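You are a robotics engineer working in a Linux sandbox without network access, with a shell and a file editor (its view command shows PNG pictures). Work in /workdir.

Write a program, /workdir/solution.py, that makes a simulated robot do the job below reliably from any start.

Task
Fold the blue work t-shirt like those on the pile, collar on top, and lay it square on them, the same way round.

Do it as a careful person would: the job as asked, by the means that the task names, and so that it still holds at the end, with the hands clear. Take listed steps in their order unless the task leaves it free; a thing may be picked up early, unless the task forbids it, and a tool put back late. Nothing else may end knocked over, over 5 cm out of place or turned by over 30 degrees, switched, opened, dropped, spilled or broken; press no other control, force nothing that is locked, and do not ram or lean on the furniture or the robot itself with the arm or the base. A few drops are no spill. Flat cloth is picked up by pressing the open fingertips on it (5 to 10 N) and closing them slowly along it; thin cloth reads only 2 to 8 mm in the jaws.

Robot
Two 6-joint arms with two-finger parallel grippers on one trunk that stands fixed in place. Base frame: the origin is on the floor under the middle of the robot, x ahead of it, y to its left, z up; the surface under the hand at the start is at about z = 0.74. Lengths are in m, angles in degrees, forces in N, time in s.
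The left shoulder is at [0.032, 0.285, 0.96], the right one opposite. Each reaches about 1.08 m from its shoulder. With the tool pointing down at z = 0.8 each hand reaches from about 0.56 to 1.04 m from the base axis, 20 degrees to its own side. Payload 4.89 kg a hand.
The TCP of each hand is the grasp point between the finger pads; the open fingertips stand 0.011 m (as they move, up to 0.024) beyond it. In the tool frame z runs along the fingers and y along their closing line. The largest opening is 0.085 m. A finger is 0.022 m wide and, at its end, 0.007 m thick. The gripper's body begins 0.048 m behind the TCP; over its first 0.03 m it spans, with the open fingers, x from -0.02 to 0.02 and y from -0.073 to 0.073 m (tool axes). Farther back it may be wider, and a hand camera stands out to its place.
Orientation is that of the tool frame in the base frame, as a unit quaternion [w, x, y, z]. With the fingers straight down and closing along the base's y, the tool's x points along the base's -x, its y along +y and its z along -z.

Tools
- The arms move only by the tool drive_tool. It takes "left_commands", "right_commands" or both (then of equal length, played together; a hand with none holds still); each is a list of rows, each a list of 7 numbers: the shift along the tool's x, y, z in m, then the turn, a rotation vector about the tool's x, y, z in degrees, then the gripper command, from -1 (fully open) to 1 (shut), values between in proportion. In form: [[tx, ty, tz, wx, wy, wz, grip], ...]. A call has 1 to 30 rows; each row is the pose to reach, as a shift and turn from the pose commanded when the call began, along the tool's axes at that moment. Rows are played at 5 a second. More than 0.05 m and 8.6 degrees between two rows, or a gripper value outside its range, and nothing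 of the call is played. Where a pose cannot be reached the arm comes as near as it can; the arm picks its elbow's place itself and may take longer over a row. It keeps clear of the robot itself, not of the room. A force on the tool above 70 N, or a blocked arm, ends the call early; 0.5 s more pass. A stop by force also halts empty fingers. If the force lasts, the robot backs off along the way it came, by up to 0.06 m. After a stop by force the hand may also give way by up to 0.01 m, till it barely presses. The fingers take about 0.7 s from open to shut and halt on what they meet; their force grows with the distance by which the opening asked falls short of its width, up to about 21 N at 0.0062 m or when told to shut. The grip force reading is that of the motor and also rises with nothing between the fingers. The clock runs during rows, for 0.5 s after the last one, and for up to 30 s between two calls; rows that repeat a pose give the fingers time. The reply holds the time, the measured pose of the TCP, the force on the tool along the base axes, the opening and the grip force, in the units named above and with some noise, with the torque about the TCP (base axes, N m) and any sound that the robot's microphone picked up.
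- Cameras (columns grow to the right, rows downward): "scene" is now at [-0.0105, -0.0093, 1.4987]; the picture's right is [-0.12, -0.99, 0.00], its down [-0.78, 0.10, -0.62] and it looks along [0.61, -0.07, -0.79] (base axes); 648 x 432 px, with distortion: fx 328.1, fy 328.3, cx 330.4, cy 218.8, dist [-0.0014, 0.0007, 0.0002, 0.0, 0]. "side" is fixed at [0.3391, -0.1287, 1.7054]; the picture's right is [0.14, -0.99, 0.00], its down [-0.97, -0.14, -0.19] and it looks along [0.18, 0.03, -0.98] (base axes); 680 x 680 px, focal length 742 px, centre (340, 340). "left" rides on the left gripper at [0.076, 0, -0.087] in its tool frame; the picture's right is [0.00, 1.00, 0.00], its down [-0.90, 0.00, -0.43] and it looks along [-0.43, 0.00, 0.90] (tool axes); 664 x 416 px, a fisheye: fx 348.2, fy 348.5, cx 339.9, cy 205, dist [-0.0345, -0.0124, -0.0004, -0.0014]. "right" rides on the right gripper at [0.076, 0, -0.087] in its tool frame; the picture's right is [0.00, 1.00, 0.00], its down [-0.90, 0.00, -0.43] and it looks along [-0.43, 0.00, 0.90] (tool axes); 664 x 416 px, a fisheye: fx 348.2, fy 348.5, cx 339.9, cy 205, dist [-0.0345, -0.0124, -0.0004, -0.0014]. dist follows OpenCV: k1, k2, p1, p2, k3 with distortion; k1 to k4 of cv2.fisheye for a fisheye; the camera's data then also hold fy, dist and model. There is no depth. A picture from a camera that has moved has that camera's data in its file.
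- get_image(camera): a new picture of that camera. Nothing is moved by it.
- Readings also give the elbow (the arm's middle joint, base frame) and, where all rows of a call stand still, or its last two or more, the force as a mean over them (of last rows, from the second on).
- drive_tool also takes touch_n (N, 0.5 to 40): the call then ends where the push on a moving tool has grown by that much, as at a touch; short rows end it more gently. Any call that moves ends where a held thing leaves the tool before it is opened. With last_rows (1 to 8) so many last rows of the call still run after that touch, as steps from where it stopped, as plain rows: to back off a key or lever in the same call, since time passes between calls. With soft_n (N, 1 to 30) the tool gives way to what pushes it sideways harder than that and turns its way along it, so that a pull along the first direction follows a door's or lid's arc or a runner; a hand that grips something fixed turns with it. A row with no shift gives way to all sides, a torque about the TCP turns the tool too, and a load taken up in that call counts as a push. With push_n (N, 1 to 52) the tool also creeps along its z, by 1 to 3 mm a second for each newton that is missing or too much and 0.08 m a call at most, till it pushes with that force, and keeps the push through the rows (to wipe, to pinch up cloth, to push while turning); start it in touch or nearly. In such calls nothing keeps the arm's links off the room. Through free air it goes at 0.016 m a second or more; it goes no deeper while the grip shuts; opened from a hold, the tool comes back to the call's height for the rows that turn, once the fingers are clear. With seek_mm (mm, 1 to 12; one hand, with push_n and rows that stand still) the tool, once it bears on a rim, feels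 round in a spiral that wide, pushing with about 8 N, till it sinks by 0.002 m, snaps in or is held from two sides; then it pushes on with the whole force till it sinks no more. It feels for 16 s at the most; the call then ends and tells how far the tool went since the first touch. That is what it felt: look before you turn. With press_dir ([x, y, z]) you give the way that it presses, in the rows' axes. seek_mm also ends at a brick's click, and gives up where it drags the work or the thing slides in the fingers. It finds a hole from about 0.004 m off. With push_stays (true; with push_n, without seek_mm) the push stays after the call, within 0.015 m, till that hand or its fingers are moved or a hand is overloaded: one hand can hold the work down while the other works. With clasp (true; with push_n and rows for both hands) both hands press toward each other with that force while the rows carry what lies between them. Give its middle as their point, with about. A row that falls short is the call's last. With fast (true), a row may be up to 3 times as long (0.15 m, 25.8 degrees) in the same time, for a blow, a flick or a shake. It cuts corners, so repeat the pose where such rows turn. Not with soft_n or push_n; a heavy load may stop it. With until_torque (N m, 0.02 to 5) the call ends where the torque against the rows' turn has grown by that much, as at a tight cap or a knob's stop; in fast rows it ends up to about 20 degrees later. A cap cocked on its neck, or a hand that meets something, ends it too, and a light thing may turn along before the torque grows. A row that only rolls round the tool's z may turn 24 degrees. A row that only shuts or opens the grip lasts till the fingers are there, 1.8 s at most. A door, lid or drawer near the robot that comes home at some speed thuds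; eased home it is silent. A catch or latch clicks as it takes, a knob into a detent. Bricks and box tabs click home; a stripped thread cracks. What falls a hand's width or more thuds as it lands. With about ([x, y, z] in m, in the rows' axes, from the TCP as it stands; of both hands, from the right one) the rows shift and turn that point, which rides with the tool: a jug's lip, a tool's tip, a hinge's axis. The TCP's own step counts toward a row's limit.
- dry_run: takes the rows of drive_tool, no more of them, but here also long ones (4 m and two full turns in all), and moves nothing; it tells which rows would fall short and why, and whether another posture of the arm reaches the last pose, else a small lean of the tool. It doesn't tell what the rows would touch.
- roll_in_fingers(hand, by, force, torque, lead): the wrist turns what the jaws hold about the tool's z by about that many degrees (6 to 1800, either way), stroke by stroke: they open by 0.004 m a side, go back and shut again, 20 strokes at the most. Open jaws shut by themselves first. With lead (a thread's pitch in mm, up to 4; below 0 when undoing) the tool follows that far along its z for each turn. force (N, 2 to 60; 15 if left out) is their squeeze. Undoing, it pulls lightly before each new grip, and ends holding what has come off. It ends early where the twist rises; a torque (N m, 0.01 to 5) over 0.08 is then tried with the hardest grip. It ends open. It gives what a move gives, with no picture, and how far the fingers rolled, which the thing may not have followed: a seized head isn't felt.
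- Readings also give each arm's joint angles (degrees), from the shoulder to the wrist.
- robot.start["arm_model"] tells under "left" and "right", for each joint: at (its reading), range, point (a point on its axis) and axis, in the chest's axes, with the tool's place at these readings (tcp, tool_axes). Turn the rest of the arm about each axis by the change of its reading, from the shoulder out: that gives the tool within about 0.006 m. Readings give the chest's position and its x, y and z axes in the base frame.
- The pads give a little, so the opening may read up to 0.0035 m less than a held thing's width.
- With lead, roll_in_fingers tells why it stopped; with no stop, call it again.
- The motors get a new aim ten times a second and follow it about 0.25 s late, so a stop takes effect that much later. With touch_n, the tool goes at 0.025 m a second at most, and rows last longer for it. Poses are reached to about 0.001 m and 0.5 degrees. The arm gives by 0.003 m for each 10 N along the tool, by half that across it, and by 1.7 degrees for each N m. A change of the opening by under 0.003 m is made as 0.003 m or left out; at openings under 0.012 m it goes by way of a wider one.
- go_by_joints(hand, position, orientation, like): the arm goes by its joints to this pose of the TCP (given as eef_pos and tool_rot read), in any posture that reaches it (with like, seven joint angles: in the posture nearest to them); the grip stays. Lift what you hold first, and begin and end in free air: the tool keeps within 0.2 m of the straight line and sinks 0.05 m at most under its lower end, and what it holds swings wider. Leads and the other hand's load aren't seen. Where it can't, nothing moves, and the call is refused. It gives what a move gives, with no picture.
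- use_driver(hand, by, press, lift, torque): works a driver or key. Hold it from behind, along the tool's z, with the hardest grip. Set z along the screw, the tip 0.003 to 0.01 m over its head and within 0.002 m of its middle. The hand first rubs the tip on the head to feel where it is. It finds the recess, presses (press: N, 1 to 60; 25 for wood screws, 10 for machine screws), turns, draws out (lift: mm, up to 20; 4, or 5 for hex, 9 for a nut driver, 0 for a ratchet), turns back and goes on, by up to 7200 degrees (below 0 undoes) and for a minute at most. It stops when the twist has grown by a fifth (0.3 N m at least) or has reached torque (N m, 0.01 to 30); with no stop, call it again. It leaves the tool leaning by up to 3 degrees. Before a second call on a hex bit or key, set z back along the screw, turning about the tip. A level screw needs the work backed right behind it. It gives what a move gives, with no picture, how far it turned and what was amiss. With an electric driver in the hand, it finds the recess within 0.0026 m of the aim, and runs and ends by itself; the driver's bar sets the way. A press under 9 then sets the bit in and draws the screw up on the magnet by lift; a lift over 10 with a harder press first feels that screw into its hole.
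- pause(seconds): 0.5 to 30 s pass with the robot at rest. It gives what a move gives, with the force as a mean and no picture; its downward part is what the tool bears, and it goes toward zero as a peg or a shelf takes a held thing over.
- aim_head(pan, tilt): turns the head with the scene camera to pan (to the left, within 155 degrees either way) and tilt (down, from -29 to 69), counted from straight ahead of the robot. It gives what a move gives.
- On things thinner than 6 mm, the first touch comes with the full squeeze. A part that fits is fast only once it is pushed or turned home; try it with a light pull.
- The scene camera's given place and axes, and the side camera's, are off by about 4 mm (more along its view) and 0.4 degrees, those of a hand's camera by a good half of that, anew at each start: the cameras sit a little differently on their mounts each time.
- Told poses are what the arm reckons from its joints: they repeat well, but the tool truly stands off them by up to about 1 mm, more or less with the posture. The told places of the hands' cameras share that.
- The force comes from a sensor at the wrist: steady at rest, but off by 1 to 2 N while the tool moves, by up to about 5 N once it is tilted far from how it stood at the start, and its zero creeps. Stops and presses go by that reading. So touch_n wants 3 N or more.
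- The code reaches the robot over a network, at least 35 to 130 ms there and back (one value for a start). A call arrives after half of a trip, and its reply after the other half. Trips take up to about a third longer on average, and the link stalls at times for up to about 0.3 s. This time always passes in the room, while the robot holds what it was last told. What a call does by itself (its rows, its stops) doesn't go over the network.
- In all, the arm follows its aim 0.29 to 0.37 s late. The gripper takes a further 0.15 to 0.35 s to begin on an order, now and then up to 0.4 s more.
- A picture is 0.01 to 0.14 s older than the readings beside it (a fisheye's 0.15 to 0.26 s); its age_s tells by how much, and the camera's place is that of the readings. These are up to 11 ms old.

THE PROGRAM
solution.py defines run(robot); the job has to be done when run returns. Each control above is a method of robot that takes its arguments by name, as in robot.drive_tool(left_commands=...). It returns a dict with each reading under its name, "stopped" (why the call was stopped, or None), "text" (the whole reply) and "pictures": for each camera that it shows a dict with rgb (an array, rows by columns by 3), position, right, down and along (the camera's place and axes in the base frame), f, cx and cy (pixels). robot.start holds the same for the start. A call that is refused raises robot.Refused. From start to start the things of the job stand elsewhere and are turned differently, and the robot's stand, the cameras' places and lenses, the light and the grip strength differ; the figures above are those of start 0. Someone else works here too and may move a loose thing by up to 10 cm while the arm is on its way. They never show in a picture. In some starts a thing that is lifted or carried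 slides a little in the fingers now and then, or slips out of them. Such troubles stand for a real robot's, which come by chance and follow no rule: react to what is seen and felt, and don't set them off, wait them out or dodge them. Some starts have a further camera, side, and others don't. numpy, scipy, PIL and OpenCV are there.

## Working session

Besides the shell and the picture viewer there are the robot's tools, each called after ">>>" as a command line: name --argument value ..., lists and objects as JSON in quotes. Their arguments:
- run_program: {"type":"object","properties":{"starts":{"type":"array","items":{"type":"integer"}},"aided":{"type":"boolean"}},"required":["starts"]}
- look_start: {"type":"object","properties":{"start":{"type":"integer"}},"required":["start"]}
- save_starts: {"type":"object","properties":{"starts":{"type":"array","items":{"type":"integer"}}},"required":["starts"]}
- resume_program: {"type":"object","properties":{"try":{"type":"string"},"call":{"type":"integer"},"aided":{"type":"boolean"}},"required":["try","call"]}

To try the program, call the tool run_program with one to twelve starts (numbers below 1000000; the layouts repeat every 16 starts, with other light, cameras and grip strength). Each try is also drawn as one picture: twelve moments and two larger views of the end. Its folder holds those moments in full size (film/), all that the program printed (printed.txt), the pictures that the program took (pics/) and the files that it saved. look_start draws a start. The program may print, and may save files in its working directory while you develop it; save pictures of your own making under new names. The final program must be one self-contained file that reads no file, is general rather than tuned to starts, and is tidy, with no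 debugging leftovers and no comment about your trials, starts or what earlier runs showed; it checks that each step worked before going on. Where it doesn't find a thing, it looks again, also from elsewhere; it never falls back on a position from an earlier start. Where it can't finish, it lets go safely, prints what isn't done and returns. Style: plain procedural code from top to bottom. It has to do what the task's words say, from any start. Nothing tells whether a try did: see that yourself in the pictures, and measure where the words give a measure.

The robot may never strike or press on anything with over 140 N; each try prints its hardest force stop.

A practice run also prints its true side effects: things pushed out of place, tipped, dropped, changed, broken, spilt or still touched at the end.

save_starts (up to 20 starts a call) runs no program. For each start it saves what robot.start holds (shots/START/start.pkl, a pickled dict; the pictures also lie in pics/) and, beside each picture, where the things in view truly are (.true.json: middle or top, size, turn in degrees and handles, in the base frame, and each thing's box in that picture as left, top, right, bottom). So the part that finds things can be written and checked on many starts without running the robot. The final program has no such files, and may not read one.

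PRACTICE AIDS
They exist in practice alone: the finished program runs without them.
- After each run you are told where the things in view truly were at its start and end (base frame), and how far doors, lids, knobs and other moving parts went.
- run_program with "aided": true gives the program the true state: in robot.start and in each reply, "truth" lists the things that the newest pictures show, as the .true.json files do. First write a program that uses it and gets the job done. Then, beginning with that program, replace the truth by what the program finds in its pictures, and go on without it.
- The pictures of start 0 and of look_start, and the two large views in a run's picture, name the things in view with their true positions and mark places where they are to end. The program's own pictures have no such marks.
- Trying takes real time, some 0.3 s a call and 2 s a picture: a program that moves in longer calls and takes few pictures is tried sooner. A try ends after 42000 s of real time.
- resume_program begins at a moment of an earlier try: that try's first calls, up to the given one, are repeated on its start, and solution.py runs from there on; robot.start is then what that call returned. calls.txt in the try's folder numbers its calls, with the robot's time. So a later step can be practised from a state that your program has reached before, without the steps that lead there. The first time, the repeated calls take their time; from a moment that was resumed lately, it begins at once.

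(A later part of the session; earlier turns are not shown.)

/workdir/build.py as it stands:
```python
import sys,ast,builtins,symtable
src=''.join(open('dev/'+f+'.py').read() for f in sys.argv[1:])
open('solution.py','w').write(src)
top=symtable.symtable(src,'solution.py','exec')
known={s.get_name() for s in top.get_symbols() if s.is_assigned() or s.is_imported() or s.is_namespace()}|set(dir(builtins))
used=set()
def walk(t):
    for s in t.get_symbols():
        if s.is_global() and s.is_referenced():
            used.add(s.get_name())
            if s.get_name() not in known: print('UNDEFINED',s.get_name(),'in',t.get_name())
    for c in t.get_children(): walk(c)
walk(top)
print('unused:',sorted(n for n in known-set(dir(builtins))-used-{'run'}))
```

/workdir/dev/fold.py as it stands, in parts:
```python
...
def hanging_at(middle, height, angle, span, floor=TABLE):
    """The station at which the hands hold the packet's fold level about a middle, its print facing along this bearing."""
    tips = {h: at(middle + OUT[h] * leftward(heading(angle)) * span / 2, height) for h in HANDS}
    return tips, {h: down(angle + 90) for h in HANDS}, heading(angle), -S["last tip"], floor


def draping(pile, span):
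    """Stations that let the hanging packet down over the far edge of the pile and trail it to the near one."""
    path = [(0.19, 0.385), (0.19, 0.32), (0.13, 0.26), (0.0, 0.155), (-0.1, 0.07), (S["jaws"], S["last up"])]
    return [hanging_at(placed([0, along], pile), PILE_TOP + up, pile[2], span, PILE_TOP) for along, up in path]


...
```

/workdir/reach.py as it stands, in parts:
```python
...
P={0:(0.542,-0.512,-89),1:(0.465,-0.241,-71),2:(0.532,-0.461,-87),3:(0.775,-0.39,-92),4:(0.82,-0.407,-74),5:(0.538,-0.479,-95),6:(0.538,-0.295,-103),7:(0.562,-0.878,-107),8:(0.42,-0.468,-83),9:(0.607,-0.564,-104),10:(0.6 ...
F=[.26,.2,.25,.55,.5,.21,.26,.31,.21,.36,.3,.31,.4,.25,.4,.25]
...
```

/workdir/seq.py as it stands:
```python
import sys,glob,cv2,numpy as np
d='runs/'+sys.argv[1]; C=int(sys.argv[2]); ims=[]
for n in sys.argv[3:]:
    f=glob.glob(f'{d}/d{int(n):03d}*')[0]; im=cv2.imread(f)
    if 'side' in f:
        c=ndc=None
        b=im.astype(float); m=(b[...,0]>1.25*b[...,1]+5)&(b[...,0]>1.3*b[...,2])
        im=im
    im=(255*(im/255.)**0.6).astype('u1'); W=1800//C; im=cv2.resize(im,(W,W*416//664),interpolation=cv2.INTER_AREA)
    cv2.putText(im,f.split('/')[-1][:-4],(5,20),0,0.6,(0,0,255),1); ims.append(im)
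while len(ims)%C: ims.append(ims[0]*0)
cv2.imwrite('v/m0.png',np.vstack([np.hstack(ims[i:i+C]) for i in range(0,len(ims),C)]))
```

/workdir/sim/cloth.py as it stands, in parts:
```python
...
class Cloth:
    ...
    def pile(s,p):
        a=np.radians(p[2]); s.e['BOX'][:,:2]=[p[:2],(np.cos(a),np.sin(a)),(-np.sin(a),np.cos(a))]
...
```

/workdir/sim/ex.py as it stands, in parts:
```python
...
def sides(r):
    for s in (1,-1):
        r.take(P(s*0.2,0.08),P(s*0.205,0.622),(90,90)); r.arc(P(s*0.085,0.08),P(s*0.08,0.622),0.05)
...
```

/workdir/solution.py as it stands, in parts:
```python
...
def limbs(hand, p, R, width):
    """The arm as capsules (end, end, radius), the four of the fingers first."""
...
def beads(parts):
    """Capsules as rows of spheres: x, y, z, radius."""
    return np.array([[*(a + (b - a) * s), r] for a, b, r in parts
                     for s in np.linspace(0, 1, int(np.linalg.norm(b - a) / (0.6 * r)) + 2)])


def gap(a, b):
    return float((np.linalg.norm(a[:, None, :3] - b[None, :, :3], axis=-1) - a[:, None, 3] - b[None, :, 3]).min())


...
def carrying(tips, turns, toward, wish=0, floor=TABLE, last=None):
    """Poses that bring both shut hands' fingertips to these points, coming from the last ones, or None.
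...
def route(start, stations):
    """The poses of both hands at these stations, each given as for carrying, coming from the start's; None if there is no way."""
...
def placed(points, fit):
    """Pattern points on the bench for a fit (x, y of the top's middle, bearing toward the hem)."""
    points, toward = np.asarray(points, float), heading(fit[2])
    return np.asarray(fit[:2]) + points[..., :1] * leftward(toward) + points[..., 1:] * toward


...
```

```bash
cd /workdir && for d in runs/02[1-9]_start* runs/031_start*; do k=${d##*start}; echo "$((k%16)) $k $(grep -h '^pile \[' $d/log.txt | tail -1)"; done 2>/dev/null | grep pile | sort -n | uniq | cut -c1-140; grep -v -E "^   (truth|pic)" runs/031_start55/log.txt | grep -n -B12 -A6 "the force on the .*above\|stops so far: 1, the hardest at 82 N / stopped" | cut -c1-240 | head -40
```

```text
0 0 pile [0.545, -0.516, 0.0] bench {'front': 0.262, 'back': 1.051, 'left': 0.736, 'right': -0.98}
0 32 pile [0.536, -0.513, -0.0] bench {'front': 0.256, 'back': 1.03, 'left': 0.73, 'right': -0.965}
0 48 pile [0.543, -0.52, -0.0] bench {'front': 0.256, 'back': 1.048, 'left': 0.742, 'right': -0.98}
1 17 pile [0.463, -0.239, 17.622] bench {'front': 0.202, 'back': 0.991, 'right': -0.779, 'left': 0.934}
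1 33 pile [0.466, -0.239, 18.138] bench {'front': 0.205, 'back': 0.988, 'right': -0.767, 'left': 0.931}
1 49 pile [0.462, -0.241, 17.819] bench {'front': 0.202, 'back': 1.003, 'left': 0.949, 'right': -0.785}
2 2 pile [0.53, -0.462, 1.909] bench {'front': 0.256, 'back': 1.036, 'left': 0.841, 'right': -0.869}
3 19 pile [0.764, -0.381, -2.726] bench {'front': 0.544, 'back': 1.324, 'left': 0.928, 'right': -0.764}
3 35 pile [0.771, -0.391, -4.351] bench {'front': 0.553, 'back': 1.339, 'left': 0.931, 'right': -0.782}
3 51 pile [0.775, -0.389, -3.094] bench {'front': 0.556, 'back': 1.345, 'left': 0.937, 'right': -0.776}
4 36 pile [0.816, -0.41, 14.647] bench {'front': 0.496, 'back': 1.282, 'right': -0.821, 'left': 0.883}
4 52 pile [0.818, -0.415, 13.431] bench {'front': 0.508, 'back': 1.294, 'left': 0.877, 'right': -0.833}
5 5 pile [0.539, -0.483, -6.34] bench {'front': 0.208, 'back': 0.994, 'left': 0.781, 'right': -0.926}
5 53 pile [0.529, -0.477, -5.974] bench {'front': 0.205, 'back': 0.976, 'left': 0.766, 'right': -0.923}
6 38 pile [0.541, -0.295, -12.894] bench {'front': 0.259, 'back': 1.054, 'right': -0.728, 'left': 0.997}
7 23 pile [0.552, -0.882, -18.034] bench {'front': 0.304, 'back': 1.081, 'left': 0.388, 'right': -1.316}
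7 39 pile [0.553, -0.882, -18.138] bench {'front': 0.295, 'back': 1.078, 'left': 0.376, 'right': -1.334}
7 55 pile [0.556, -0.883, -18.435] bench {'front': 0.313, 'back': 1.114, 'left': 0.382, 'right': -1.349}
8 40 pile [0.419, -0.471, 7.125] bench {'front': 0.214, 'back': 1.003, 'left': 0.778, 'right': -0.938}
8 56 pile [0.422, -0.462, 7.214] bench {'front': 0.208, 'back': 0.997, 'left': 0.805, 'right': -0.518}
9 25 pile [0.605, -0.565, -14.381] bench {'front': 0.358, 'back': 1.141, 'right': -0.974, 'left': 0.745}
9 57 pile [0.596, -0.565, -14.5] bench {'front': 0.349, 'back': 1.129, 'left': 0.724, 'right': -0.974}
10 42 pile [0.64, -0.262, -10.84] bench {'front': 0.307, 'back': 1.099, 'left': 0.943, 'right': -0.578}
10 58 pile [0.638, -0.258, -10.389] bench {'front': 0.307, 'back': 1.093, 'left': 0.943, 'right': -0.77}
11 43 pile [0.607, -0.458, 16.699] bench {'front': 0.289, 'back': 1.054, 'left': 0.844, 'right': -0.845}
12 44 pile [0.741, -0.486, 12.265] bench {'front': 0.403, 'back': 1.183, 'left': 0.775, 'right': -0.929}
12 60 pile [0.741, -0.486, 11.31] bench {'front': 0.406, 'back': 1.192, 'right': -0.932, 'left': 0.778}
13 13 pile [0.585, -0.433, 12.339] bench {'front': 0.25, 'back': 1.03, 'right': -0.914, 'left': 0.799}
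13 29 pile [0.591, -0.433, 12.7] bench {'front': 0.256, 'back': 1.048, 'left': 0.793, 'right': -0.938}
14 46 pile [0.73, -0.585, 14.036] bench {'front': 0.409, 'back': 1.198, 'left': 0.676, 'right': -1.031}
14 62 pile [0.722, -0.582, 15.732] bench {'front': 0.4, 'back': 1.18, 'left': 0.685, 'right': -1.019}
15 47 pile [0.56, -0.379, 11.482] bench {'front': 0.247, 'back': 1.018, 'left': 0.823, 'right': -0.86}
15 63 pile [0.569, -0.374, 12.095] bench {'front': 0.25, 'back': 1.036, 'left': 0.835, 'right': -0.872}
207-t=401.3 n=11 real=50 | l [0.5   0.124 1.395] F[-1.2, -0.2, -0.7] w=0.004 | r [ 0.5   -0.125  1.4  ] F[0.0, 0.6, -1.6] w=0.0043
208-   >> stopped in row 5 (right hand): the force on the tool changed by as much as was asked; the commanded pose now lies on the row's line, as far along as the tool got
209-t=405.8 n=15 real=68 | l [0.499 0.21  1.398] F[-1.6, -3.1, -0.6] w=0.0043 | r [ 0.5   -0.21   1.399] F[0.0, 3.1, -1.8] w=0.0049
210-hanging 0.36 0 0.42
211-t=410.9 n=15 real=46 | l [0.731 0.158 0.869] F[-1.4, -1.5, -0.2] w=0.004 | r [ 0.731 -0.251  0.87 ] F[-0.2, 2.0, -0.2] w=0.0049
212-t=414.0 n=1 real=17 | l [0.731 0.158 0.868] F[-1.1, 0.6, -0.3] w=0.004 | r [ 0.731 -0.251  0.87 ] F[0.2, -0.1, -0.2] w=0.0448
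213-t=416.0 n=6 real=18 | l [0.731 0.157 0.868] F[-1.5, -0.3, -0.4] w=0.004 | r [ 0.462 -0.314  0.882] F[0.8, 0.8, -0.8] w=0.0448
214-target right [0.462, -0.315] [1.0, 0.0] 0.1 -> [0.452, -0.305] [1.0, 0.015]
215-t=417.9 n=5 real=18 | l [0.731 0.158 0.868] F[-1.3, 0.0, 0.1] w=0.004 | r [ 0.47  -0.305  0.765] F[-1.9, 0.2, 10.1] w=0.04
216-t=420.4 n=2 real=27 | l [0.731 0.158 0.868] F[-1.4, 0.1, -0.8] w=0.004 | r [ 0.47  -0.304  0.766] F[-3.8, 1.2, 11.4] w=0.004
217-TROUBLE the shirt could not be opened up
218-t=421.9 n=1 real=16 | l [0.731 0.158 0.868] F[-1.2, 0.5, -0.5] w=0.0448 | r [ 0.47  -0.304  0.767] F[2.3, 0.4, 2.2] w=0.004
219:   >> stops so far: 1, the hardest at 82 N / stopped in row 1 (right hand): the force on the tool passed its limit at 82 N (the readings are from after the stop); the commanded pose is now the measured one
220-t=422.6 n=10 real=8 | l [0.731 0.158 0.868] F[-0.9, 0.1, -0.7] w=0.0448 | r [ 0.471 -0.304  0.767] F[0.8, 0.1, 1.5] w=0.004
221-   >> stops so far: 1, the hardest at 82 N
222-t=429.4 n=30 real=64 | l [0.731 0.158 0.868] F[-1.2, 0.2, -0.7] w=0.0448 | r [ 0.658 -0.018  1.038] F[0.2, 1.1, -0.2] w=0.004
223-   >> stops so far: 1, the hardest at 82 N
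224-t=430.9 n=4 real=18 | l [0.731 0.158 0.868] F[-1.2, 0.4, -0.8] w=0.0448 | r [ 0.66  -0.017  0.86 ] F[0.5, 0.0, 0.0] w=0.004
225-   >> stops so far: 1, the hardest at 82 N
```

View /workdir/runs/031_start56/film.png

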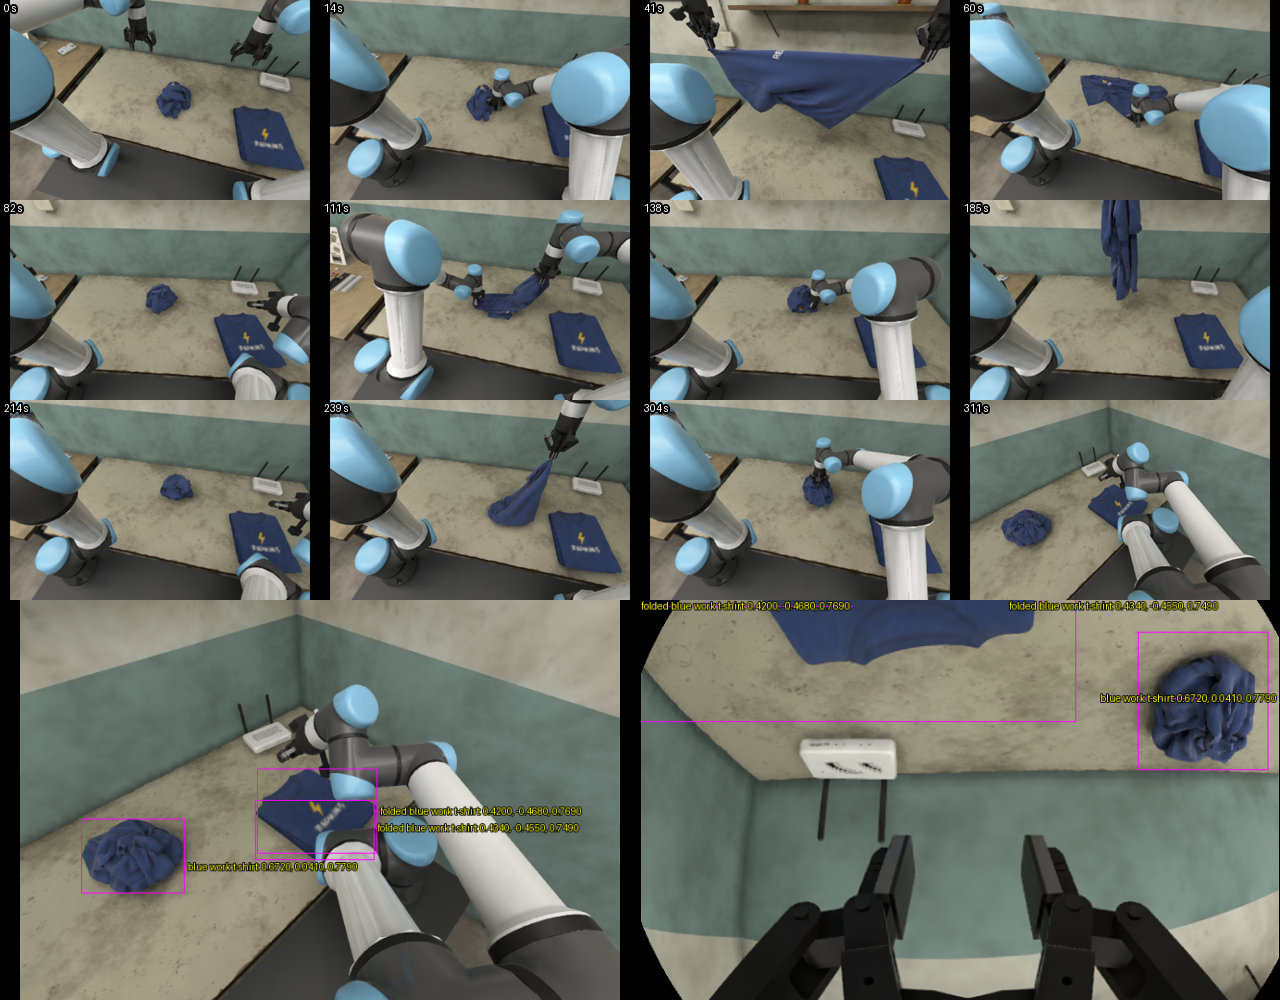

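```bash
cd /workdir && cat > centre.py <<'EOF'
import sys,re,glob,ast,numpy as np
for d in sorted(sum([glob.glob(f'runs/{r}_start*') for r in sys.argv[1:]],[])):
    tr=None; sides=[]
    for l in open(d+'/log.txt'):
        if l.startswith('   truth'):
            m=re.match(r'\s+truth \w+ (\[\[.*\]\]) (\[.*?\]) (\S+) (\S+)',l)
            if m: tr=(np.array(ast.literal_eval(m[1])),np.array(ast.literal_eval(m[2])),m[4])
        if l.startswith('strip side'): sides.append([b for a,b in ast.literal_eval(l[l.index('['):])])
        if tr and (l.startswith('strip [') or l.startswith('side')):
            f=np.array(ast.literal_eval(l[l.index('['):l.index(']')+1])); a=np.radians(f[2]); t=np.array([np.cos(a),np.sin(a)]); o=np.array([-t[1],t[0]])
            rel=lambda p:(np.array([(p[:2]-f[:2])@o,(p[:2]-f[:2])@t])*1000).round().astype(int).tolist()
            if l.startswith('side'): last=rel(tr[1]); continue
            print(d[-7:],'side neck',last,'| strip neck',rel(tr[1]),[rel(p) for p in tr[0]],l[l.index('length'):].strip()); print('      ',*sides[-2:],sep='\n       ')
EOF
python3 centre.py 031 | grep -v '^ *$'
```

```text
start49 side neck [-4, 13] | strip neck [-13, 14] [[47, 664], [-64, 680], [54, 168], [-58, 136]] length 0.678 width 0.285
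       [0.121, 0.123, 0.125, 0.126, 0.125, 0.13, 0.131, 0.133, 0.134]
       [-0.154, -0.158, -0.16, -0.159, -0.159, -0.159, -0.154, -0.154, -0.151]
start52 side neck [-6, 11] | strip neck [-13, 16] [[44, 667], [-67, 681], [57, 177], [-48, 136]] length 0.68 width 0.28
       [0.123, 0.127, 0.127, 0.126, 0.125, 0.135, 0.135, 0.139, 0.14]
       [-0.154, -0.155, -0.155, -0.155, -0.154, -0.152, -0.142, -0.139, -0.134]
start53 side neck [4, 15] | strip neck [-9, 21] [[52, 668], [-66, 684], [54, 179], [-48, 139]] length 0.683 width 0.282
       [0.132, 0.138, 0.138, 0.137, 0.137, 0.139, 0.142, 0.145, 0.147]
       [-0.139, -0.144, -0.146, -0.147, -0.147, -0.145, -0.138, -0.136, -0.133]
start55 side neck [3, 15] | strip neck [-13, 18] [[50, 665], [-50, 677], [67, 161], [-48, 141]] length 0.68 width 0.277
       [0.11, 0.117, 0.118, 0.119, 0.118, 0.117, 0.118, 0.119, 0.12]
       [-0.161, -0.163, -0.164, -0.162, -0.162, -0.162, -0.159, -0.155, -0.15]
start57 side neck [-7, 13] | strip neck [-17, 15] [[49, 663], [-90, 679], [51, 175], [-45, 141]] length 0.676 width 0.292
       [0.143, 0.147, 0.146, 0.145, 0.142, 0.143, 0.153, 0.154, 0.152]
       [-0.143, -0.146, -0.146, -0.144, -0.141, -0.139, -0.14, -0.143, -0.141]
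start60 side neck [-1, 9] | strip neck [-12, 10] [[56, 665], [-60, 671], [58, 156], [-51, 133]] length 0.673 width 0.286
       [0.116, 0.125, 0.13, 0.132, 0.133, 0.133, 0.136, 0.137, 0.137]
       [-0.153, -0.155, -0.154, -0.153, -0.149, -0.15, -0.157, -0.156, -0.154]
start62 side neck [-3, 14] | strip neck [-14, 18] [[39, 671], [-67, 686], [46, 180], [-63, 142]] length 0.681 width 0.282
       [0.141, 0.144, 0.146, 0.146, 0.143, 0.143, 0.14, 0.14, 0.14]
       [-0.14, -0.143, -0.142, -0.141, -0.139, -0.138, -0.137, -0.136, -0.136]
start63 side neck [-1, 12] | strip neck [-16, 16] [[53, 664], [-78, 685], [63, 181], [-41, 130]] length 0.685 width 0.29
       [0.129, 0.136, 0.137, 0.137, 0.135, 0.142, 0.145, 0.147, 0.149]
       [-0.153, -0.154, -0.154, -0.152, -0.152, -0.15, -0.145, -0.145, -0.145]
```

```bash
cd /workdir && ls runs | tr '\n' ' ' | fold -w 200; ls runs/025_start5 | grep '^d' | tr '\n' ' '; for k in 53 57 60 62 63 49 52 55; do echo -n "031:$k:$(ls runs/031_start$k | grep -E '^d.*strip' | sed 's/d0*\([0-9]*\)_.*/\1/' | head -1) "; done
```

```text
002_start0 003_start0 004_start0 004_start13 004_start5 004_start9 005_start0 005_start11 005_start13 005_start5 005_start8 006_start12 007_start0 007_start11 007_start13 007_start15 007_start2 007_st
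art5 007_start8 007_start9 008_start0 008_start1 008_start10 008_start14 008_start3 008_start4 008_start7 008_start8 009_start0 009_start14 009_start2 009_start9 010_start0 010_start14 010_start2 010_
start9 011_start0 011_start1 011_start11 011_start13 011_start14 011_start15 011_start2 011_start3 011_start5 011_start6 011_start8 011_start9 012_start12 012_start14 012_start3 012_start4 013_start0 
013_start1 013_start11 013_start13 013_start14 013_start2 013_start3 013_start5 013_start6 013_start7 013_start8 013_start9 014_start0 014_start1 014_start11 014_start13 014_start14 014_start2 014_sta
rt3 014_start5 014_start6 014_start7 014_start8 014_start9 015_start0 016_start1 017_start0 017_start1 017_start11 017_start13 017_start14 017_start2 017_start3 017_start5 017_start6 017_start7 017_st
art8 017_start9 018_start9 019_start9 020_start9 021_start0 021_start13 021_start2 021_start5 022_start5 023_start5 024_start17 024_start19 024_start23 024_start25 024_start29 025_start5 026_start32 0
26_start33 026_start35 026_start36 026_start38 026_start39 026_start40 026_start42 026_start43 026_start44 026_start46 026_start47 027_start5 028_start5 029_start5 030_start5 031_start48 031_start49 0
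31_start51 031_start52 031_start53 031_start55 031_start56 031_start57 031_start58 031_start60 031_start62 031_start63 d001_strip.png d002_pile.png d003_left_look.png d004_right_look.png d005_left_hem.png d006_right_hem.png d007_left_fold.png d008_right_fold.png d009_head_lifted.png d010_side_lifted.png d011_head_over.png d012_side_over.png d013_head_half.png d014_side_half.png d015_left_down.png d016_right_down.png d017_collar.png d018_pile.png d019_head_end.png d020_side_end.png 031:53:9 031:57:12 031:60:12 031:62:12 031:63:11 031:49:16 031:52:17 031:55:9 
```

```bash
cd /workdir && python3 seq.py 025_start5 4 1 5 6 7 9 11 13 15 16 17 18 19
```

```text
(no output)
```

View /workdir/v/m0.png

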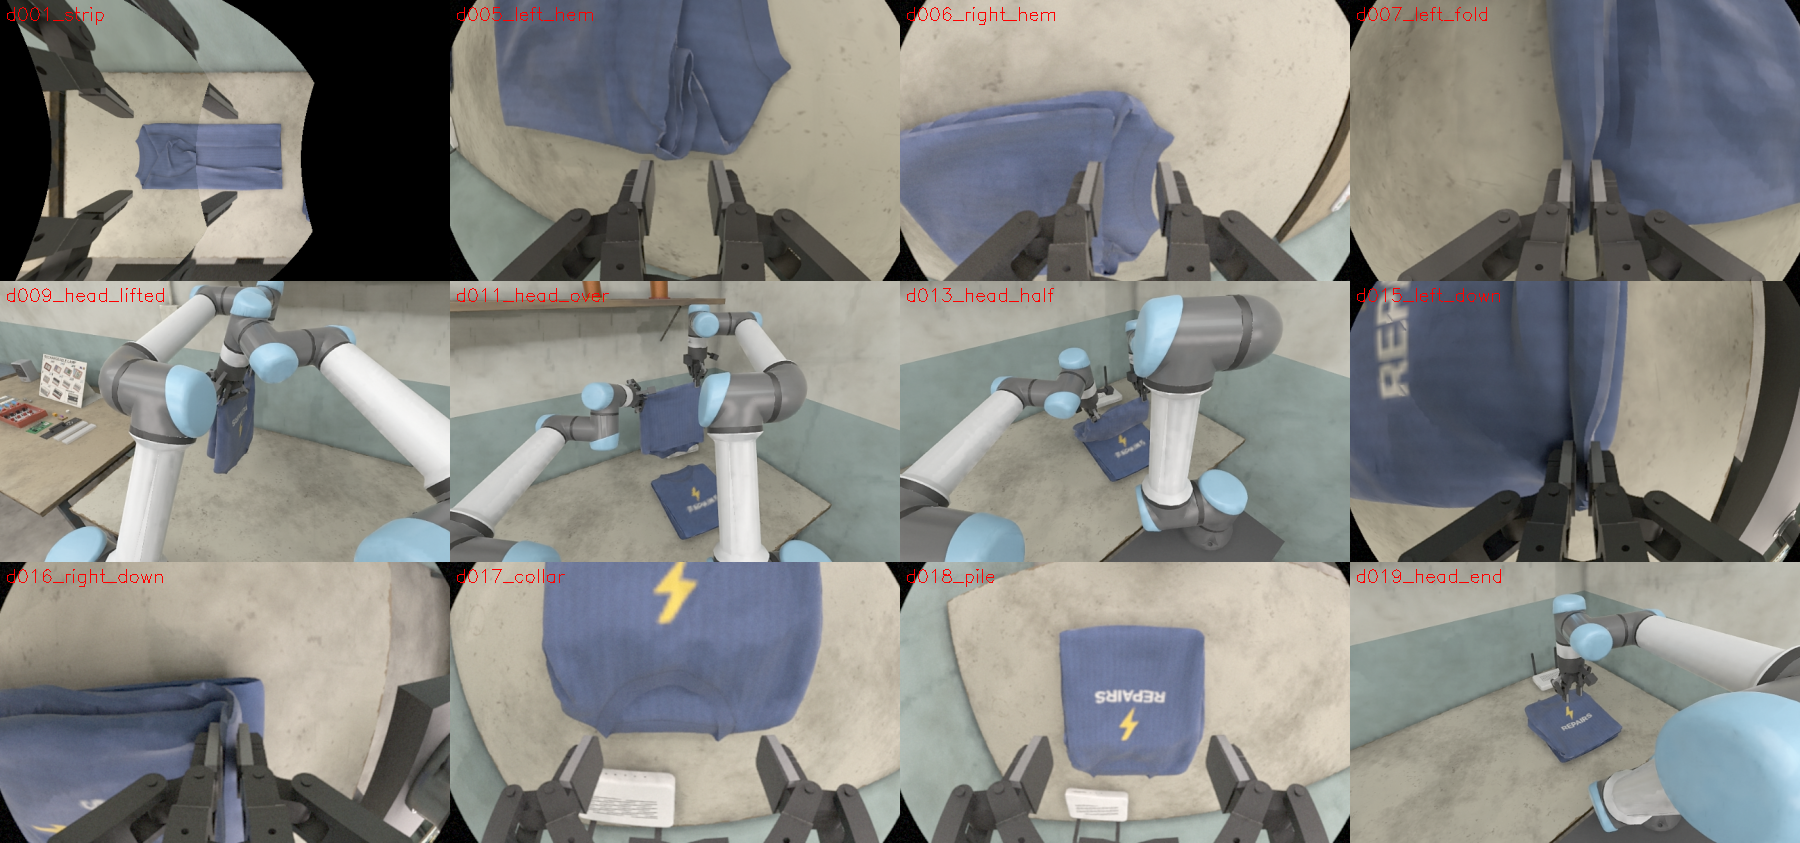

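```bash
cd /workdir && for k in 49 52 53 55 57 60 62 63; do grep -E "^(far \[|far fold|near fold)" runs/031_start$k/log.txt | grep -B1 -A1 "far fold" | cut -c1-150; done; cat reach.py; cat sim/r5.py; cat real.py; cat ed.py; grep -v -E "^   (truth|pic)" runs/025_start5/log.txt | cut -c1-200 | sed -n 1,200p | grep -v "^strip side"
```

```text
far [0.151, 0.148, 0.147, 0.146, 0.145, 0.146, 0.139, 0.14, 0.14]
far fold [0.78, 0.391] -93.179 fit [0.611, 0.732, -90.192] flap 0.196 0.066
near fold [0.471, 0.286] -90.192 short -0.01 0.005
far [0.149, 0.148, 0.145, 0.145, 0.143, 0.145, 0.147, 0.147, 0.148]
far fold [0.843, 0.298] -93.511 fit [0.675, 0.637, -89.88] flap 0.195 0.07
near fold [0.536, 0.244] -91.222 short -0.01 0.003
far [0.148, 0.151, 0.148, 0.146, 0.145, 0.144, 0.135, 0.137]
far fold [0.767, 0.119] -93.264 fit [0.602, 0.455, -88.364] flap 0.193 0.063
near fold [0.461, 0.111] -90.835 short -0.01 0.005
far [0.151, 0.152, 0.148, 0.145, 0.145, 0.144, 0.141, 0.137]
far fold [0.792, 0.062] -91.042 fit [0.601, 0.396, -88.235] flap 0.199 0.062
near fold [0.483, 0.052] -90.712 short -0.01 -0.025
far [0.149, 0.152, 0.148, 0.146, 0.145, 0.144, 0.141, 0.139]
far fold [0.764, 0.137] -92.485 fit [0.605, 0.475, -89.128] flap 0.195 0.066
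near fold [0.459, 0.132] -93.417 short -0.001 -0.025
far [0.137, 0.143, 0.147, 0.148, 0.15, 0.152, 0.15, 0.15]
far fold [0.782, 0.204] -92.58 fit [0.616, 0.548, -91.045] flap 0.195 0.078
near fold [0.472, 0.183] -92.966 short -0.01 -0.025
far [0.15, 0.149, 0.147, 0.146, 0.146, 0.144, 0.139, 0.137, 0.136]
far fold [0.765, 0.161] -91.953 fit [0.609, 0.501, -89.805] flap 0.201 0.064
near fold [0.461, 0.154] -89.805 short -0.01 0.004
far [0.153, 0.154, 0.152, 0.147, 0.146, 0.143, 0.143, 0.143, 0.141]
far fold [0.77, 0.244] -93.15 fit [0.604, 0.58, -88.86] flap 0.203 0.067
near fold [0.468, 0.198] -89.981 short -0.01 0.021
import sys,time,pickle,numpy as np
import solution as s
S=s.S; s.note=lambda *a:None
P={0:(0.542,-0.512,-89),1:(0.465,-0.241,-71),2:(0.532,-0.461,-87),3:(0.775,-0.39,-92),4:(0.82,-0.407,-74),5:(0.538,-0.479,-95),6:(0.538,-0.295,-103),7:(0.562,-0.878,-107),8:(0.42,-0.468,-83),9:(0.607,-0.564,-104),10:(0.64,-0.262,-100),11:(0.626,-0.464,-73),12:(0.743,-0.481,-77),13:(0.592,-0.432,-77),14:(0.727,-0.581,-73),15:(0.574,-0.375,-77)}
F=[.26,.2,.25,.55,.5,.21,.26,.31,.21,.36,.3,.31,.4,.25,.4,.25]
class R: start=pickle.load(open('shots/0/start.pkl','rb'))
s.begin(R); s.settings()
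for k,p in P.items():
    S['bench']={'front':F[k],'back':F[k]+0.79,'left':0.8}; pile=np.array([p[0],p[1],p[2]+90.]); t=time.time()
    g=s.pile_in_reach(pile); T=s.carrying(*s.draping(g,0.22)[0]); T={h:T[h][1] for h in T}
    print(k,(g-pile).round(2),[T[h][:,2].round(2).tolist() for h in T] if T else None,round(time.time()-t,1))
from bot import *
import traceback
def one(seed):
    G,b,S=prepare(seed,**{**params(14),"mu_self":0.5}); t0=time.time(); G['print']=lambda *a,**k:k and print(*a,**k)
    def spread():
        G['withdraw'](G['HANDS']); top=max(S['room']+0.675,min(0.3,S['bench']['left']-0.08)); S['until']=0
        S.update({'strip tol':1,'jut tol':1,'least':0.002})
        if len(sys.argv)>1 and '=' in sys.argv[1]: S.update(eval(sys.argv[1].replace('=',':')))
        c=b.c; a,d=c.U[:,0].copy(),c.U[:,1]; z=np.full(len(a),T+0.0013); h=0.14; a=-a
        m=a>h; z[m]+=0.003; a[m]=2*h-a[m]
        x=max(G['lay_start']()+0.14,S['bench']['front']+0.03)+0.372; c.X[:,0]=x+a; c.X[:,1]=top-d; c.X[:,2]=z; c.V[:]=0; c.still=0; b.idle(1); S['shirt']=np.array([x,top-0.3])
        r=G['inspect_side'](np.array([x,top,-90.]))
        return r[0],r[1],r[2],G['edge_line'](r[3],np.array([0,-1.]))
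    G['spread_out']=spread
    fc=G['find_collar']; k=[0]
    def collar():
        try: fc()
        except G['Trouble']: pass
        k[0]+=1; return np.array([0,0.17])
    G['find_collar']=collar
    for n in ('inspect_strip','lay_on_pile',): hook(G,n,before=lambda *a,n=n:b.snap(n,size=0.75,px=200))
    try: G['run'](b)
    except Exception: b.warn.insert(0,traceback.format_exc()[-150:])
    tr=[l[:75].strip() for l in open('log.txt') if l.startswith(('TROUBLE','sweep 0','no grasp','travel','packet')) and not l.startswith('sweep 0.04 ')]
    b.snap('end',b.pile[:2],0.75,200); b.film+=b.film[-1:]*3; return b.film[:3],f'{seed} t={b.t:.0f} real={time.time()-t0:.0f} {b.warn[:2]} {tr}'
batch(one,[int(a) for a in sys.argv[1:] if '=' not in a],-9)
import pickle, glob, sys
import solution as M
from solution import *
M.note=lambda *a: None
M.save=lambda *a: None
def load(f):
    d=pickle.load(open(f,'rb')); S.update(now=d['now'],pile=d['pile'],bench=d['bench']); p=dict(d['pic']); p['rgb']=cv2.imdecode(p['rgb'],1)
    dump=pickle.dump; M.open=lambda *a: None; pickle.dump=lambda *a: None
    try: pic=picture(d['camera'],{'pictures':{d['camera']:p}})
    finally: pickle.dump=dump; del M.open
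    return pic,d
def before(run,word,count=1):
    """the last pictures before each log line that starts with word"""
    out=[]; last=[]
    for l in open(f'runs/{run}/log.txt'):
        if l.startswith('   pic'): _,k,c=l.split(); last.append(f'runs/{run}/p{int(k):03d}_{c}.pkl')
        if l.startswith(word): out.append((l.strip(),last[-count:]))
    return out
import re
def sub(path, old, new, count=1):
    s=open(path).read(); assert old in s, (path, old[:60]); open(path,'w').write(s.replace(old,new,count))
def swap(path, name, new):
    s=open(path).read(); m=re.search(r'^def %s\(.*?(?=^(?:def |# -----|VARIANT)|\Z)'%name, s, re.S|re.M); assert m, name
    open(path,'w').write(s[:m.start()]+(new.strip('\n')+'\n\n\n' if new else '')+s[m.end():])
t=160.7 n=3 real=1 | l [0.64  0.304 1.01 ] F[0.2, 0.0, -0.1] w=0.0851 | r [ 0.633 -0.186  1.01 ] F[0.3, -0.4, 0.1] w=0.0851
strip [0.632, 0.454, -90.305] length 0.679 width 0.281
halves [0.135, 0.139, 0.14, 0.142, 0.144]
t=163.7 n=10 real=1 | l [0.64  0.304 1.009] F[-0.1, 0.0, 0.5] w=0.0851 | r [ 0.369 -0.465  1.137] F[0.5, 0.4, 0.7] w=0.0851
pile seen [0.541, -0.482, -5.339] 0.269 [([0.538, -0.479, 0.769], -5.0), ([0.554, -0.482, 0.749], -8.0)]
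pile goal [0.541, -0.482, -5.339]
t=165.5 n=3 real=1 | l [0.64  0.304 1.009] F[0.0, -0.1, 0.3] w=0.0851 | r [ 0.372 -0.466  1.14 ] F[0.2, -0.1, 0.4] w=0.0851
t=168.2 n=9 real=1 | l [ 0.736 -0.226  0.883] F[0.5, 0.4, 0.1] w=0.0453 | r [ 0.509 -0.224  0.884] F[1.2, -1.0, 0.9] w=0.0453
target left [0.741, -0.225] [0.005, 1.0] 0 -> [0.741, -0.222] [0.005, 1.0]
target right [0.517, -0.224] [0.005, 1.0] 0 -> [0.517, -0.23] [0.005, 1.0]
t=170.0 n=5 real=8 | l [ 0.738 -0.201  0.767] F[-1.0, 0.3, 6.6] w=0.0423 | r [ 0.51  -0.208  0.767] F[1.6, -0.5, 9.1] w=0.0428
t=173.1 n=5 real=40 | l [ 0.736 -0.182  0.769] F[-0.7, -1.0, 12.1] w=0.0069 | r [ 0.509 -0.188  0.769] F[1.8, -2.5, 11.9] w=0.006
hem pull 0.004 left [ 0.18 -0.   -0.98] -1 right [ 0.35 -0.01 -0.94] -0
t=178.3 n=21 real=63 | l [0.744 0.291 0.842] F[-0.6, -0.3, 0.6] w=0.0064 | r [0.512 0.282 0.842] F[1.0, 0.0, 0.7] w=0.006
shoulders [0.748, 0.438] [0.519, 0.434] guess [0.632, 0.431]
t=180.3 n=5 real=23 | l [0.749 0.349 0.785] F[-0.8, -0.5, 0.7] w=0.0064 | r [0.518 0.343 0.787] F[0.5, -0.5, 1.5] w=0.006
sweep 0.057 left [-0.   -0.34 -0.94] [-0.   -0.34 -0.94] right [-0. -0. -1.] [ 0.17  0.17 -0.97]
t=183.4 n=12 real=32 | l [0.749 0.422 0.839] F[-0.2, 0.6, -0.2] w=0.0304 | r [0.514 0.411 0.839] F[1.2, -0.4, 0.1] w=0.0299
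t=185.8 n=7 real=1 | l [0.748 0.081 0.883] F[-1.4, 0.8, -0.2] w=0.0504 | r [0.521 0.083 0.882] F[0.5, -0.3, -0.1] w=0.0499
target left [0.741, 0.082] [0.005, 1.0] 0 -> [0.741, 0.107] [0.005, 1.0]
target right [0.521, 0.083] [0.005, 1.0] 0 -> [0.521, 0.105] [0.005, 1.0]
t=187.7 n=5 real=14 | l [0.749 0.119 0.769] F[-2.7, 0.6, 8.6] w=0.0508 | r [0.522 0.119 0.767] F[-1.1, 1.9, 11.5] w=0.0515
t=190.0 n=5 real=41 | l [0.75  0.141 0.772] F[-1.9, -4.2, 14.7] w=0.0071 | r [0.524 0.14  0.771] F[2.4, -5.9, 23.0] w=0.008
last grip [0.633, 0.14] 0.218 0.34
t=194.3 n=16 real=57 | l [0.748 0.308 1.196] F[-0.8, 0.0, -0.6] w=0.0069 | r [0.52  0.305 1.19 ] F[2.3, -0.2, -0.1] w=0.0071
t=202.8 n=30 real=88 | l [ 0.734 -0.371  1.187] F[1.0, 1.1, -2.9] w=0.0064 | r [ 0.728 -0.613  1.205] F[0.2, 1.5, -1.0] w=0.0069
t=203.9 n=2 real=15 | l [ 0.736 -0.371  1.189] F[1.0, 0.5, -2.9] w=0.0064 | r [ 0.729 -0.613  1.205] F[0.3, 1.5, -0.1] w=0.0069
t=209.8 n=15 real=60 | l [ 0.548 -0.365  0.963] F[0.9, -0.5, -0.2] w=0.006 | r [ 0.534 -0.596  0.965] F[0.4, 1.2, 0.1] w=0.0069
t=213.7 n=9 real=46 | l [ 0.406 -0.356  0.827] F[0.5, -1.3, 1.4] w=0.006 | r [ 0.385 -0.581  0.826] F[1.5, 1.5, 0.8] w=0.0071
sweep 0.045 left [-0.17  0.02 -0.98] [-0.17  0.02 -0.98] right [-0.17  0.02 -0.98] [-0.17  0.02 -0.98]
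t=216.6 n=10 real=32 | l [ 0.344 -0.35   0.878] F[-0.5, 0.9, 0.0] w=0.0352 | r [ 0.323 -0.574  0.878] F[-0.4, 0.3, 0.6] w=0.0352
t=221.0 n=14 real=2 | l [0.418 0.62  1.051] F[0.1, 0.1, 0.2] w=0.0453 | r [ 0.323 -0.574  0.877] F[0.1, -0.5, 0.3] w=0.0352
t=223.7 n=10 real=1 | l [0.418 0.62  1.051] F[-0.4, -0.1, 0.7] w=0.0453 | r [ 0.641 -0.491  0.94 ] F[0.2, -0.7, -0.3] w=0.0851
collar [-0.016, 0.206] 0.5491369
t=225.9 n=7 real=1 | l [0.419 0.62  1.051] F[0.0, 0.3, 0.7] w=0.0453 | r [ 0.371 -0.465  1.139] F[0.4, -0.6, -0.5] w=0.0851
stack [-0.154, -0.194] [0.164, 0.174] print 997 1054 [-0.006, -0.044] [-0.002, -0.078]
TROUBLE the shirt does not lie square on the pile
t=227.3 n=3 real=1 | l [0.42 0.62 1.05] F[0.0, 0.1, 0.3] w=0.0453 | r [ 0.42  -0.4    1.051] F[0.6, -0.2, 0.0] w=0.0453
```

```bash
cd /workdir && grep -n "S.update(lays" old/dev031/exp.py old/dev025/exp.py; sed -n '/^def lay_on_pile/,/^def /p' old/dev025/fold.py; sed -n '/^def pile_in_reach/,/^def /p' old/dev031/fold.py; cat > t31.py <<'EOF'
import sys,time,pickle,numpy as np
import solution as s
S=s.S; s.note=lambda *a:None
exec(open('reach.py').read().split('for k,p in')[0])
for k in (8,1,2,5):
    p=P[k]; S['bench']={'front':F[k],'back':F[k]+0.79,'left':0.8}; pile=np.array([p[0],p[1],p[2]+90.])
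    start = s.carrying(*s.hanging_at(np.array([0.6, -0.2]), s.TABLE + 0.42, -20, 0.22))
    st=s.draping(pile,0.225)+[s.hanging_at(s.placed([0,-0.215],pile),s.PILE_TOP+0.022,pile[2],0.225,s.PILE_TOP)]
    w=s.route(start,st); print(k)
    for i in range(len(st)):
        L={h:s.limbs(h,*w[h][i],0.035) for h in s.HANDS}
        print('  ',[ (w[h][i][0].round(2).tolist(), w[h][i][1][:,2].round(2).tolist(), round(s.gap(s.beads(L[h][:9]),s.beads(L[h][-3:])),3)) for h in s.HANDS], round(s.gap(s.beads(L['left']),s.beads(L['right'])),3))
EOF
export OMP_NUM_THREADS=1; sed -i 's/heading(angle), -S\["last tip"\], floor/heading(angle), S["last tip"], floor/' dev/fold.py; python3 build.py core shape survey grip spread fold exp res; python3 t31.py; python3 reach.py
```

```text
old/dev031/exp.py:4:    S.update(lays=0, until=420, first="right", taut=4.0, drag=0.14, drop=0.1, width=0.276, length=0.37, pull=0.008, lean=45, on=-0.005, deep=0.134, bite=0.036, least=0.006, lift=0.12)  #dbg
old/dev025/exp.py:4:    S.update(lays=0, until=330, first="right", taut=4.0, drag=0.14, drop=0.1, width=0.276, length=0.37, pull=0.008, lean=45, deep=0.066, over=0.008, jaws=-0.15, short=0.07, press=3.0, neck=0.025)  #dbg
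def lay_on_pile(angle):
    """Lift the packet by its fold, which lies at this bearing from its collar, and let it down on the pile with its other face up."""
    way, hang = -heading(angle), 0.34
    starts, turns = in_hand()
    start, span = (starts["left"] + starts["right"]) / 2, np.linalg.norm(starts["left"] - starts["right"])
    turns = {h: down(90) for h in HANDS}
    ways = draping(S["pile"], span, turns)
    goal, turn = np.mean(list(ways[0][0].values()), 0)[:2], wrap(S["pile"][2] - angle)
    note("last grip", start, span, hang)  #dbg
    rise = [hanging_at(start + way * d * hang, TABLE + up, angle, span + S["pull"], turns) for d, up in ((0.0, 0.03), (0.25, 0.65 * hang), (0.5, hang + 0.1))]
    start = start + way * 0.5 * hang
    carry(rise, 0.04, 2)
    watch("lifted", at(start, 0.95))  #dbg
    carry([hanging_at(start + (goal - start) * s, TABLE + hang + 0.1, angle + turn * s, span + S["pull"], turns) for s in np.arange(1, 7) / 7] + ways[:1], 0.04, 3)
    watch("over", at(goal, 0.95))  #dbg
    S["stacked"] = True
    carry(ways[1:4], 0.025)
    watch("half", at(S["pile"], 0.8))  #dbg
    carry(ways[4:], 0.025)
    watch_hands("down")  #dbg
    set_free(-heading(S["pile"][2]), 0.035, S["last sweep"], S["last sink"], PILE_TOP)


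def on_top(pic, across, along, z):
def pile_in_reach(pile):
    """The nearest place to the left at which both hands can lay the shirt on the pile without leaning far."""
    turns = {h: down(90) for h in HANDS}
    start = carrying(*hanging_at(np.array([0.55, -0.2]), TABLE + 0.3, -20, 0.23, turns))
    for shift in [0.0, *np.arange(0.04, 0.7, 0.03)]:
        for turn in sorted({0.0, *np.clip(np.array([5, 14, 22]) - pile[2], 0, 120 * shift)}):
            trial = pile + [-0.12 * shift * (pile[2] > 0), max(shift - 0.02, 0), turn]
            if hangs_free(trial) and stroke_turns(trial, 0.15) and route(start, draping(trial + [0, 0, 3 * (shift > 0)], 0.235, turns, 0.25, 0.12)):
                return pile + [0, shift, turn]
    raise Trouble("the pile is out of reach")


def inspect_packet(hang):
unused: ['TIME_LIMIT']
8
   [([0.6, -0.32, 1.18], [-0.05, -0.65, -0.75], 0.266), ([0.63, -0.56, 1.19], [-0.17, -0.02, -0.98], 0.266)] 0.142
   [([0.6, -0.32, 1.12], [-0.09, -0.51, -0.85], 0.266), ([0.63, -0.56, 1.12], [-0.17, -0.02, -0.98], 0.266)] 0.124
   [([0.54, -0.33, 1.06], [-0.12, -0.36, -0.93], 0.266), ([0.57, -0.56, 1.06], [-0.17, -0.02, -0.98], 0.266)] 0.105
   [([0.41, -0.36, 0.96], [-0.17, -0.02, -0.98], 0.266), ([0.44, -0.58, 0.96], [-0.17, -0.02, -0.98], 0.216)] 0.036
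   [([0.32, -0.37, 0.87], [-0.34, -0.04, -0.94], 0.266), ([0.34, -0.59, 0.87], [-0.17, -0.02, -0.98], 0.132)] 0.034
   [([0.27, -0.37, 0.82], [-0.5, -0.06, -0.87], 0.266), ([0.29, -0.6, 0.82], [-0.34, -0.04, -0.94], 0.11)] 0.02
   [([0.21, -0.38, 0.82], [-0.76, -0.09, -0.64], 0.266), ([0.24, -0.6, 0.82], [-0.61, -0.25, -0.75], 0.092)] 0.023
1
   [([0.61, -0.07, 1.19], [0.0, 0.0, -1.0], 0.266), ([0.69, -0.28, 1.19], [-0.16, -0.06, -0.98], 0.266)] 0.064
   [([0.61, -0.07, 1.12], [-0.16, -0.06, -0.98], 0.266), ([0.69, -0.28, 1.12], [-0.16, -0.06, -0.98], 0.266)] 0.067
   [([0.56, -0.09, 1.06], [-0.16, -0.06, -0.98], 0.266), ([0.63, -0.3, 1.06], [-0.16, -0.06, -0.98], 0.266)] 0.067
   [([0.43, -0.13, 0.96], [-0.16, -0.06, -0.98], 0.266), ([0.51, -0.35, 0.96], [-0.16, -0.06, -0.98], 0.236)] 0.067
   [([0.34, -0.17, 0.87], [-0.16, -0.06, -0.98], 0.266), ([0.41, -0.38, 0.87], [-0.16, -0.06, -0.98], 0.157)] 0.058
   [([0.29, -0.18, 0.83], [-0.16, -0.06, -0.98], 0.264), ([0.36, -0.39, 0.83], [-0.16, -0.06, -0.98], 0.103)] 0.051
   [([0.23, -0.2, 0.82], [-0.32, -0.11, -0.94], 0.263), ([0.3, -0.42, 0.83], [-0.16, -0.06, -0.98], 0.052)] 0.024
2
   [([0.71, -0.32, 1.18], [0.05, -0.86, -0.5], 0.266), ([0.73, -0.56, 1.19], [-0.17, -0.01, -0.98], 0.266)] 0.189
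   [([0.72, -0.32, 1.11], [-0.04, -0.87, -0.49], 0.266), ([0.73, -0.56, 1.12], [-0.17, -0.01, -0.98], 0.266)] 0.19
   [([0.66, -0.33, 1.06], [-0.1, -0.65, -0.75], 0.266), ([0.67, -0.57, 1.06], [-0.17, -0.01, -0.98], 0.266)] 0.149
   [([0.53, -0.34, 0.96], [-0.15, -0.35, -0.93], 0.266), ([0.54, -0.57, 0.96], [-0.17, -0.01, -0.98], 0.254)] 0.107
   [([0.43, -0.35, 0.87], [-0.17, -0.01, -0.98], 0.266), ([0.44, -0.58, 0.87], [-0.17, -0.01, -0.98], 0.192)] 0.042
   [([0.38, -0.36, 0.83], [-0.17, -0.01, -0.98], 0.266), ([0.39, -0.58, 0.83], [-0.17, -0.01, -0.98], 0.148)] 0.035
   [([0.32, -0.36, 0.82], [-0.34, -0.02, -0.94], 0.266), ([0.33, -0.58, 0.83], [-0.17, -0.01, -0.98], 0.104)] 0.042
5
   [([0.72, -0.37, 1.18], [0.53, -0.69, -0.49], 0.266), ([0.72, -0.61, 1.19], [-0.17, 0.02, -0.98], 0.266)] 0.156
   [([0.73, -0.37, 1.11], [0.43, -0.68, -0.59], 0.266), ([0.72, -0.61, 1.12], [-0.17, 0.02, -0.98], 0.266)] 0.174
   [([0.67, -0.37, 1.06], [0.25, -0.52, -0.81], 0.266), ([0.66, -0.6, 1.06], [-0.17, 0.02, -0.98], 0.266)] 0.131
   [([0.55, -0.36, 0.96], [-0.03, -0.34, -0.94], 0.266), ([0.53, -0.59, 0.96], [-0.17, 0.02, -0.98], 0.253)] 0.107
   [([0.45, -0.35, 0.87], [-0.19, -0.16, -0.97], 0.266), ([0.43, -0.58, 0.87], [-0.17, 0.02, -0.98], 0.189)] 0.089
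   [([0.4, -0.35, 0.83], [-0.17, 0.02, -0.98], 0.266), ([0.38, -0.58, 0.83], [-0.17, 0.02, -0.98], 0.144)] 0.046
   [([0.34, -0.35, 0.83], [-0.17, 0.02, -0.98], 0.266), ([0.32, -0.57, 0.83], [-0.17, 0.02, -0.98], 0.097)] 0.035
0 [0.   0.04 0.  ] [[0.67, -0.49, -0.56], [-0.17, -0.0, -0.98]] 0.5
1 [0. 0. 0.] [[0.0, 0.0, -1.0], [-0.16, -0.06, -0.98]] 0.4
2 [0. 0. 0.] [[0.05, -0.86, -0.5], [-0.17, -0.01, -0.98]] 0.4
3 [ 0.    0.13 15.6 ] [[0.87, -0.14, -0.47], [0.49, 0.12, -0.87]] 0.8
4 [0.  0.1 6. ] [[0.78, -0.38, -0.49], [0.71, 0.29, -0.64]] 0.6
5 [0. 0. 0.] [[0.7, -0.56, -0.43], [-0.17, 0.02, -0.98]] 0.4
6 [0. 0. 0.] [[0.63, -0.14, -0.77], [-0.17, 0.04, -0.98]] 0.5
7 [ 0.    0.34 31.  ] [[0.29, -0.82, -0.49], [0.0, 0.0, -1.0]] 0.7
8 [0. 0. 0.] [[-0.05, -0.65, -0.75], [-0.17, -0.02, -0.98]] 0.5
9 [ 0.    0.13 15.6 ] [[0.76, -0.48, -0.43], [0.0, 0.0, -1.0]] 0.4
10 [0. 0. 0.] [[0.75, -0.13, -0.64], [0.0, 0.0, -1.0]] 0.4
11 [0. 0. 0.] [[0.17, -0.85, -0.49], [0.17, 0.05, -0.98]] 0.4
12 [0.  0.1 9. ] [[0.4, -0.77, -0.49], [0.46, 0.19, -0.87]] 0.7
13 [0. 0. 0.] [[0.17, -0.75, -0.64], [0.0, 0.0, -1.0]] 0.4
14 [0.   0.16 5.  ] [[0.48, -0.74, -0.47], [0.46, 0.19, -0.87]] 0.6
15 [0. 0. 0.] [[0.26, -0.45, -0.85], [0.0, 0.0, -1.0]] 0.4
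```

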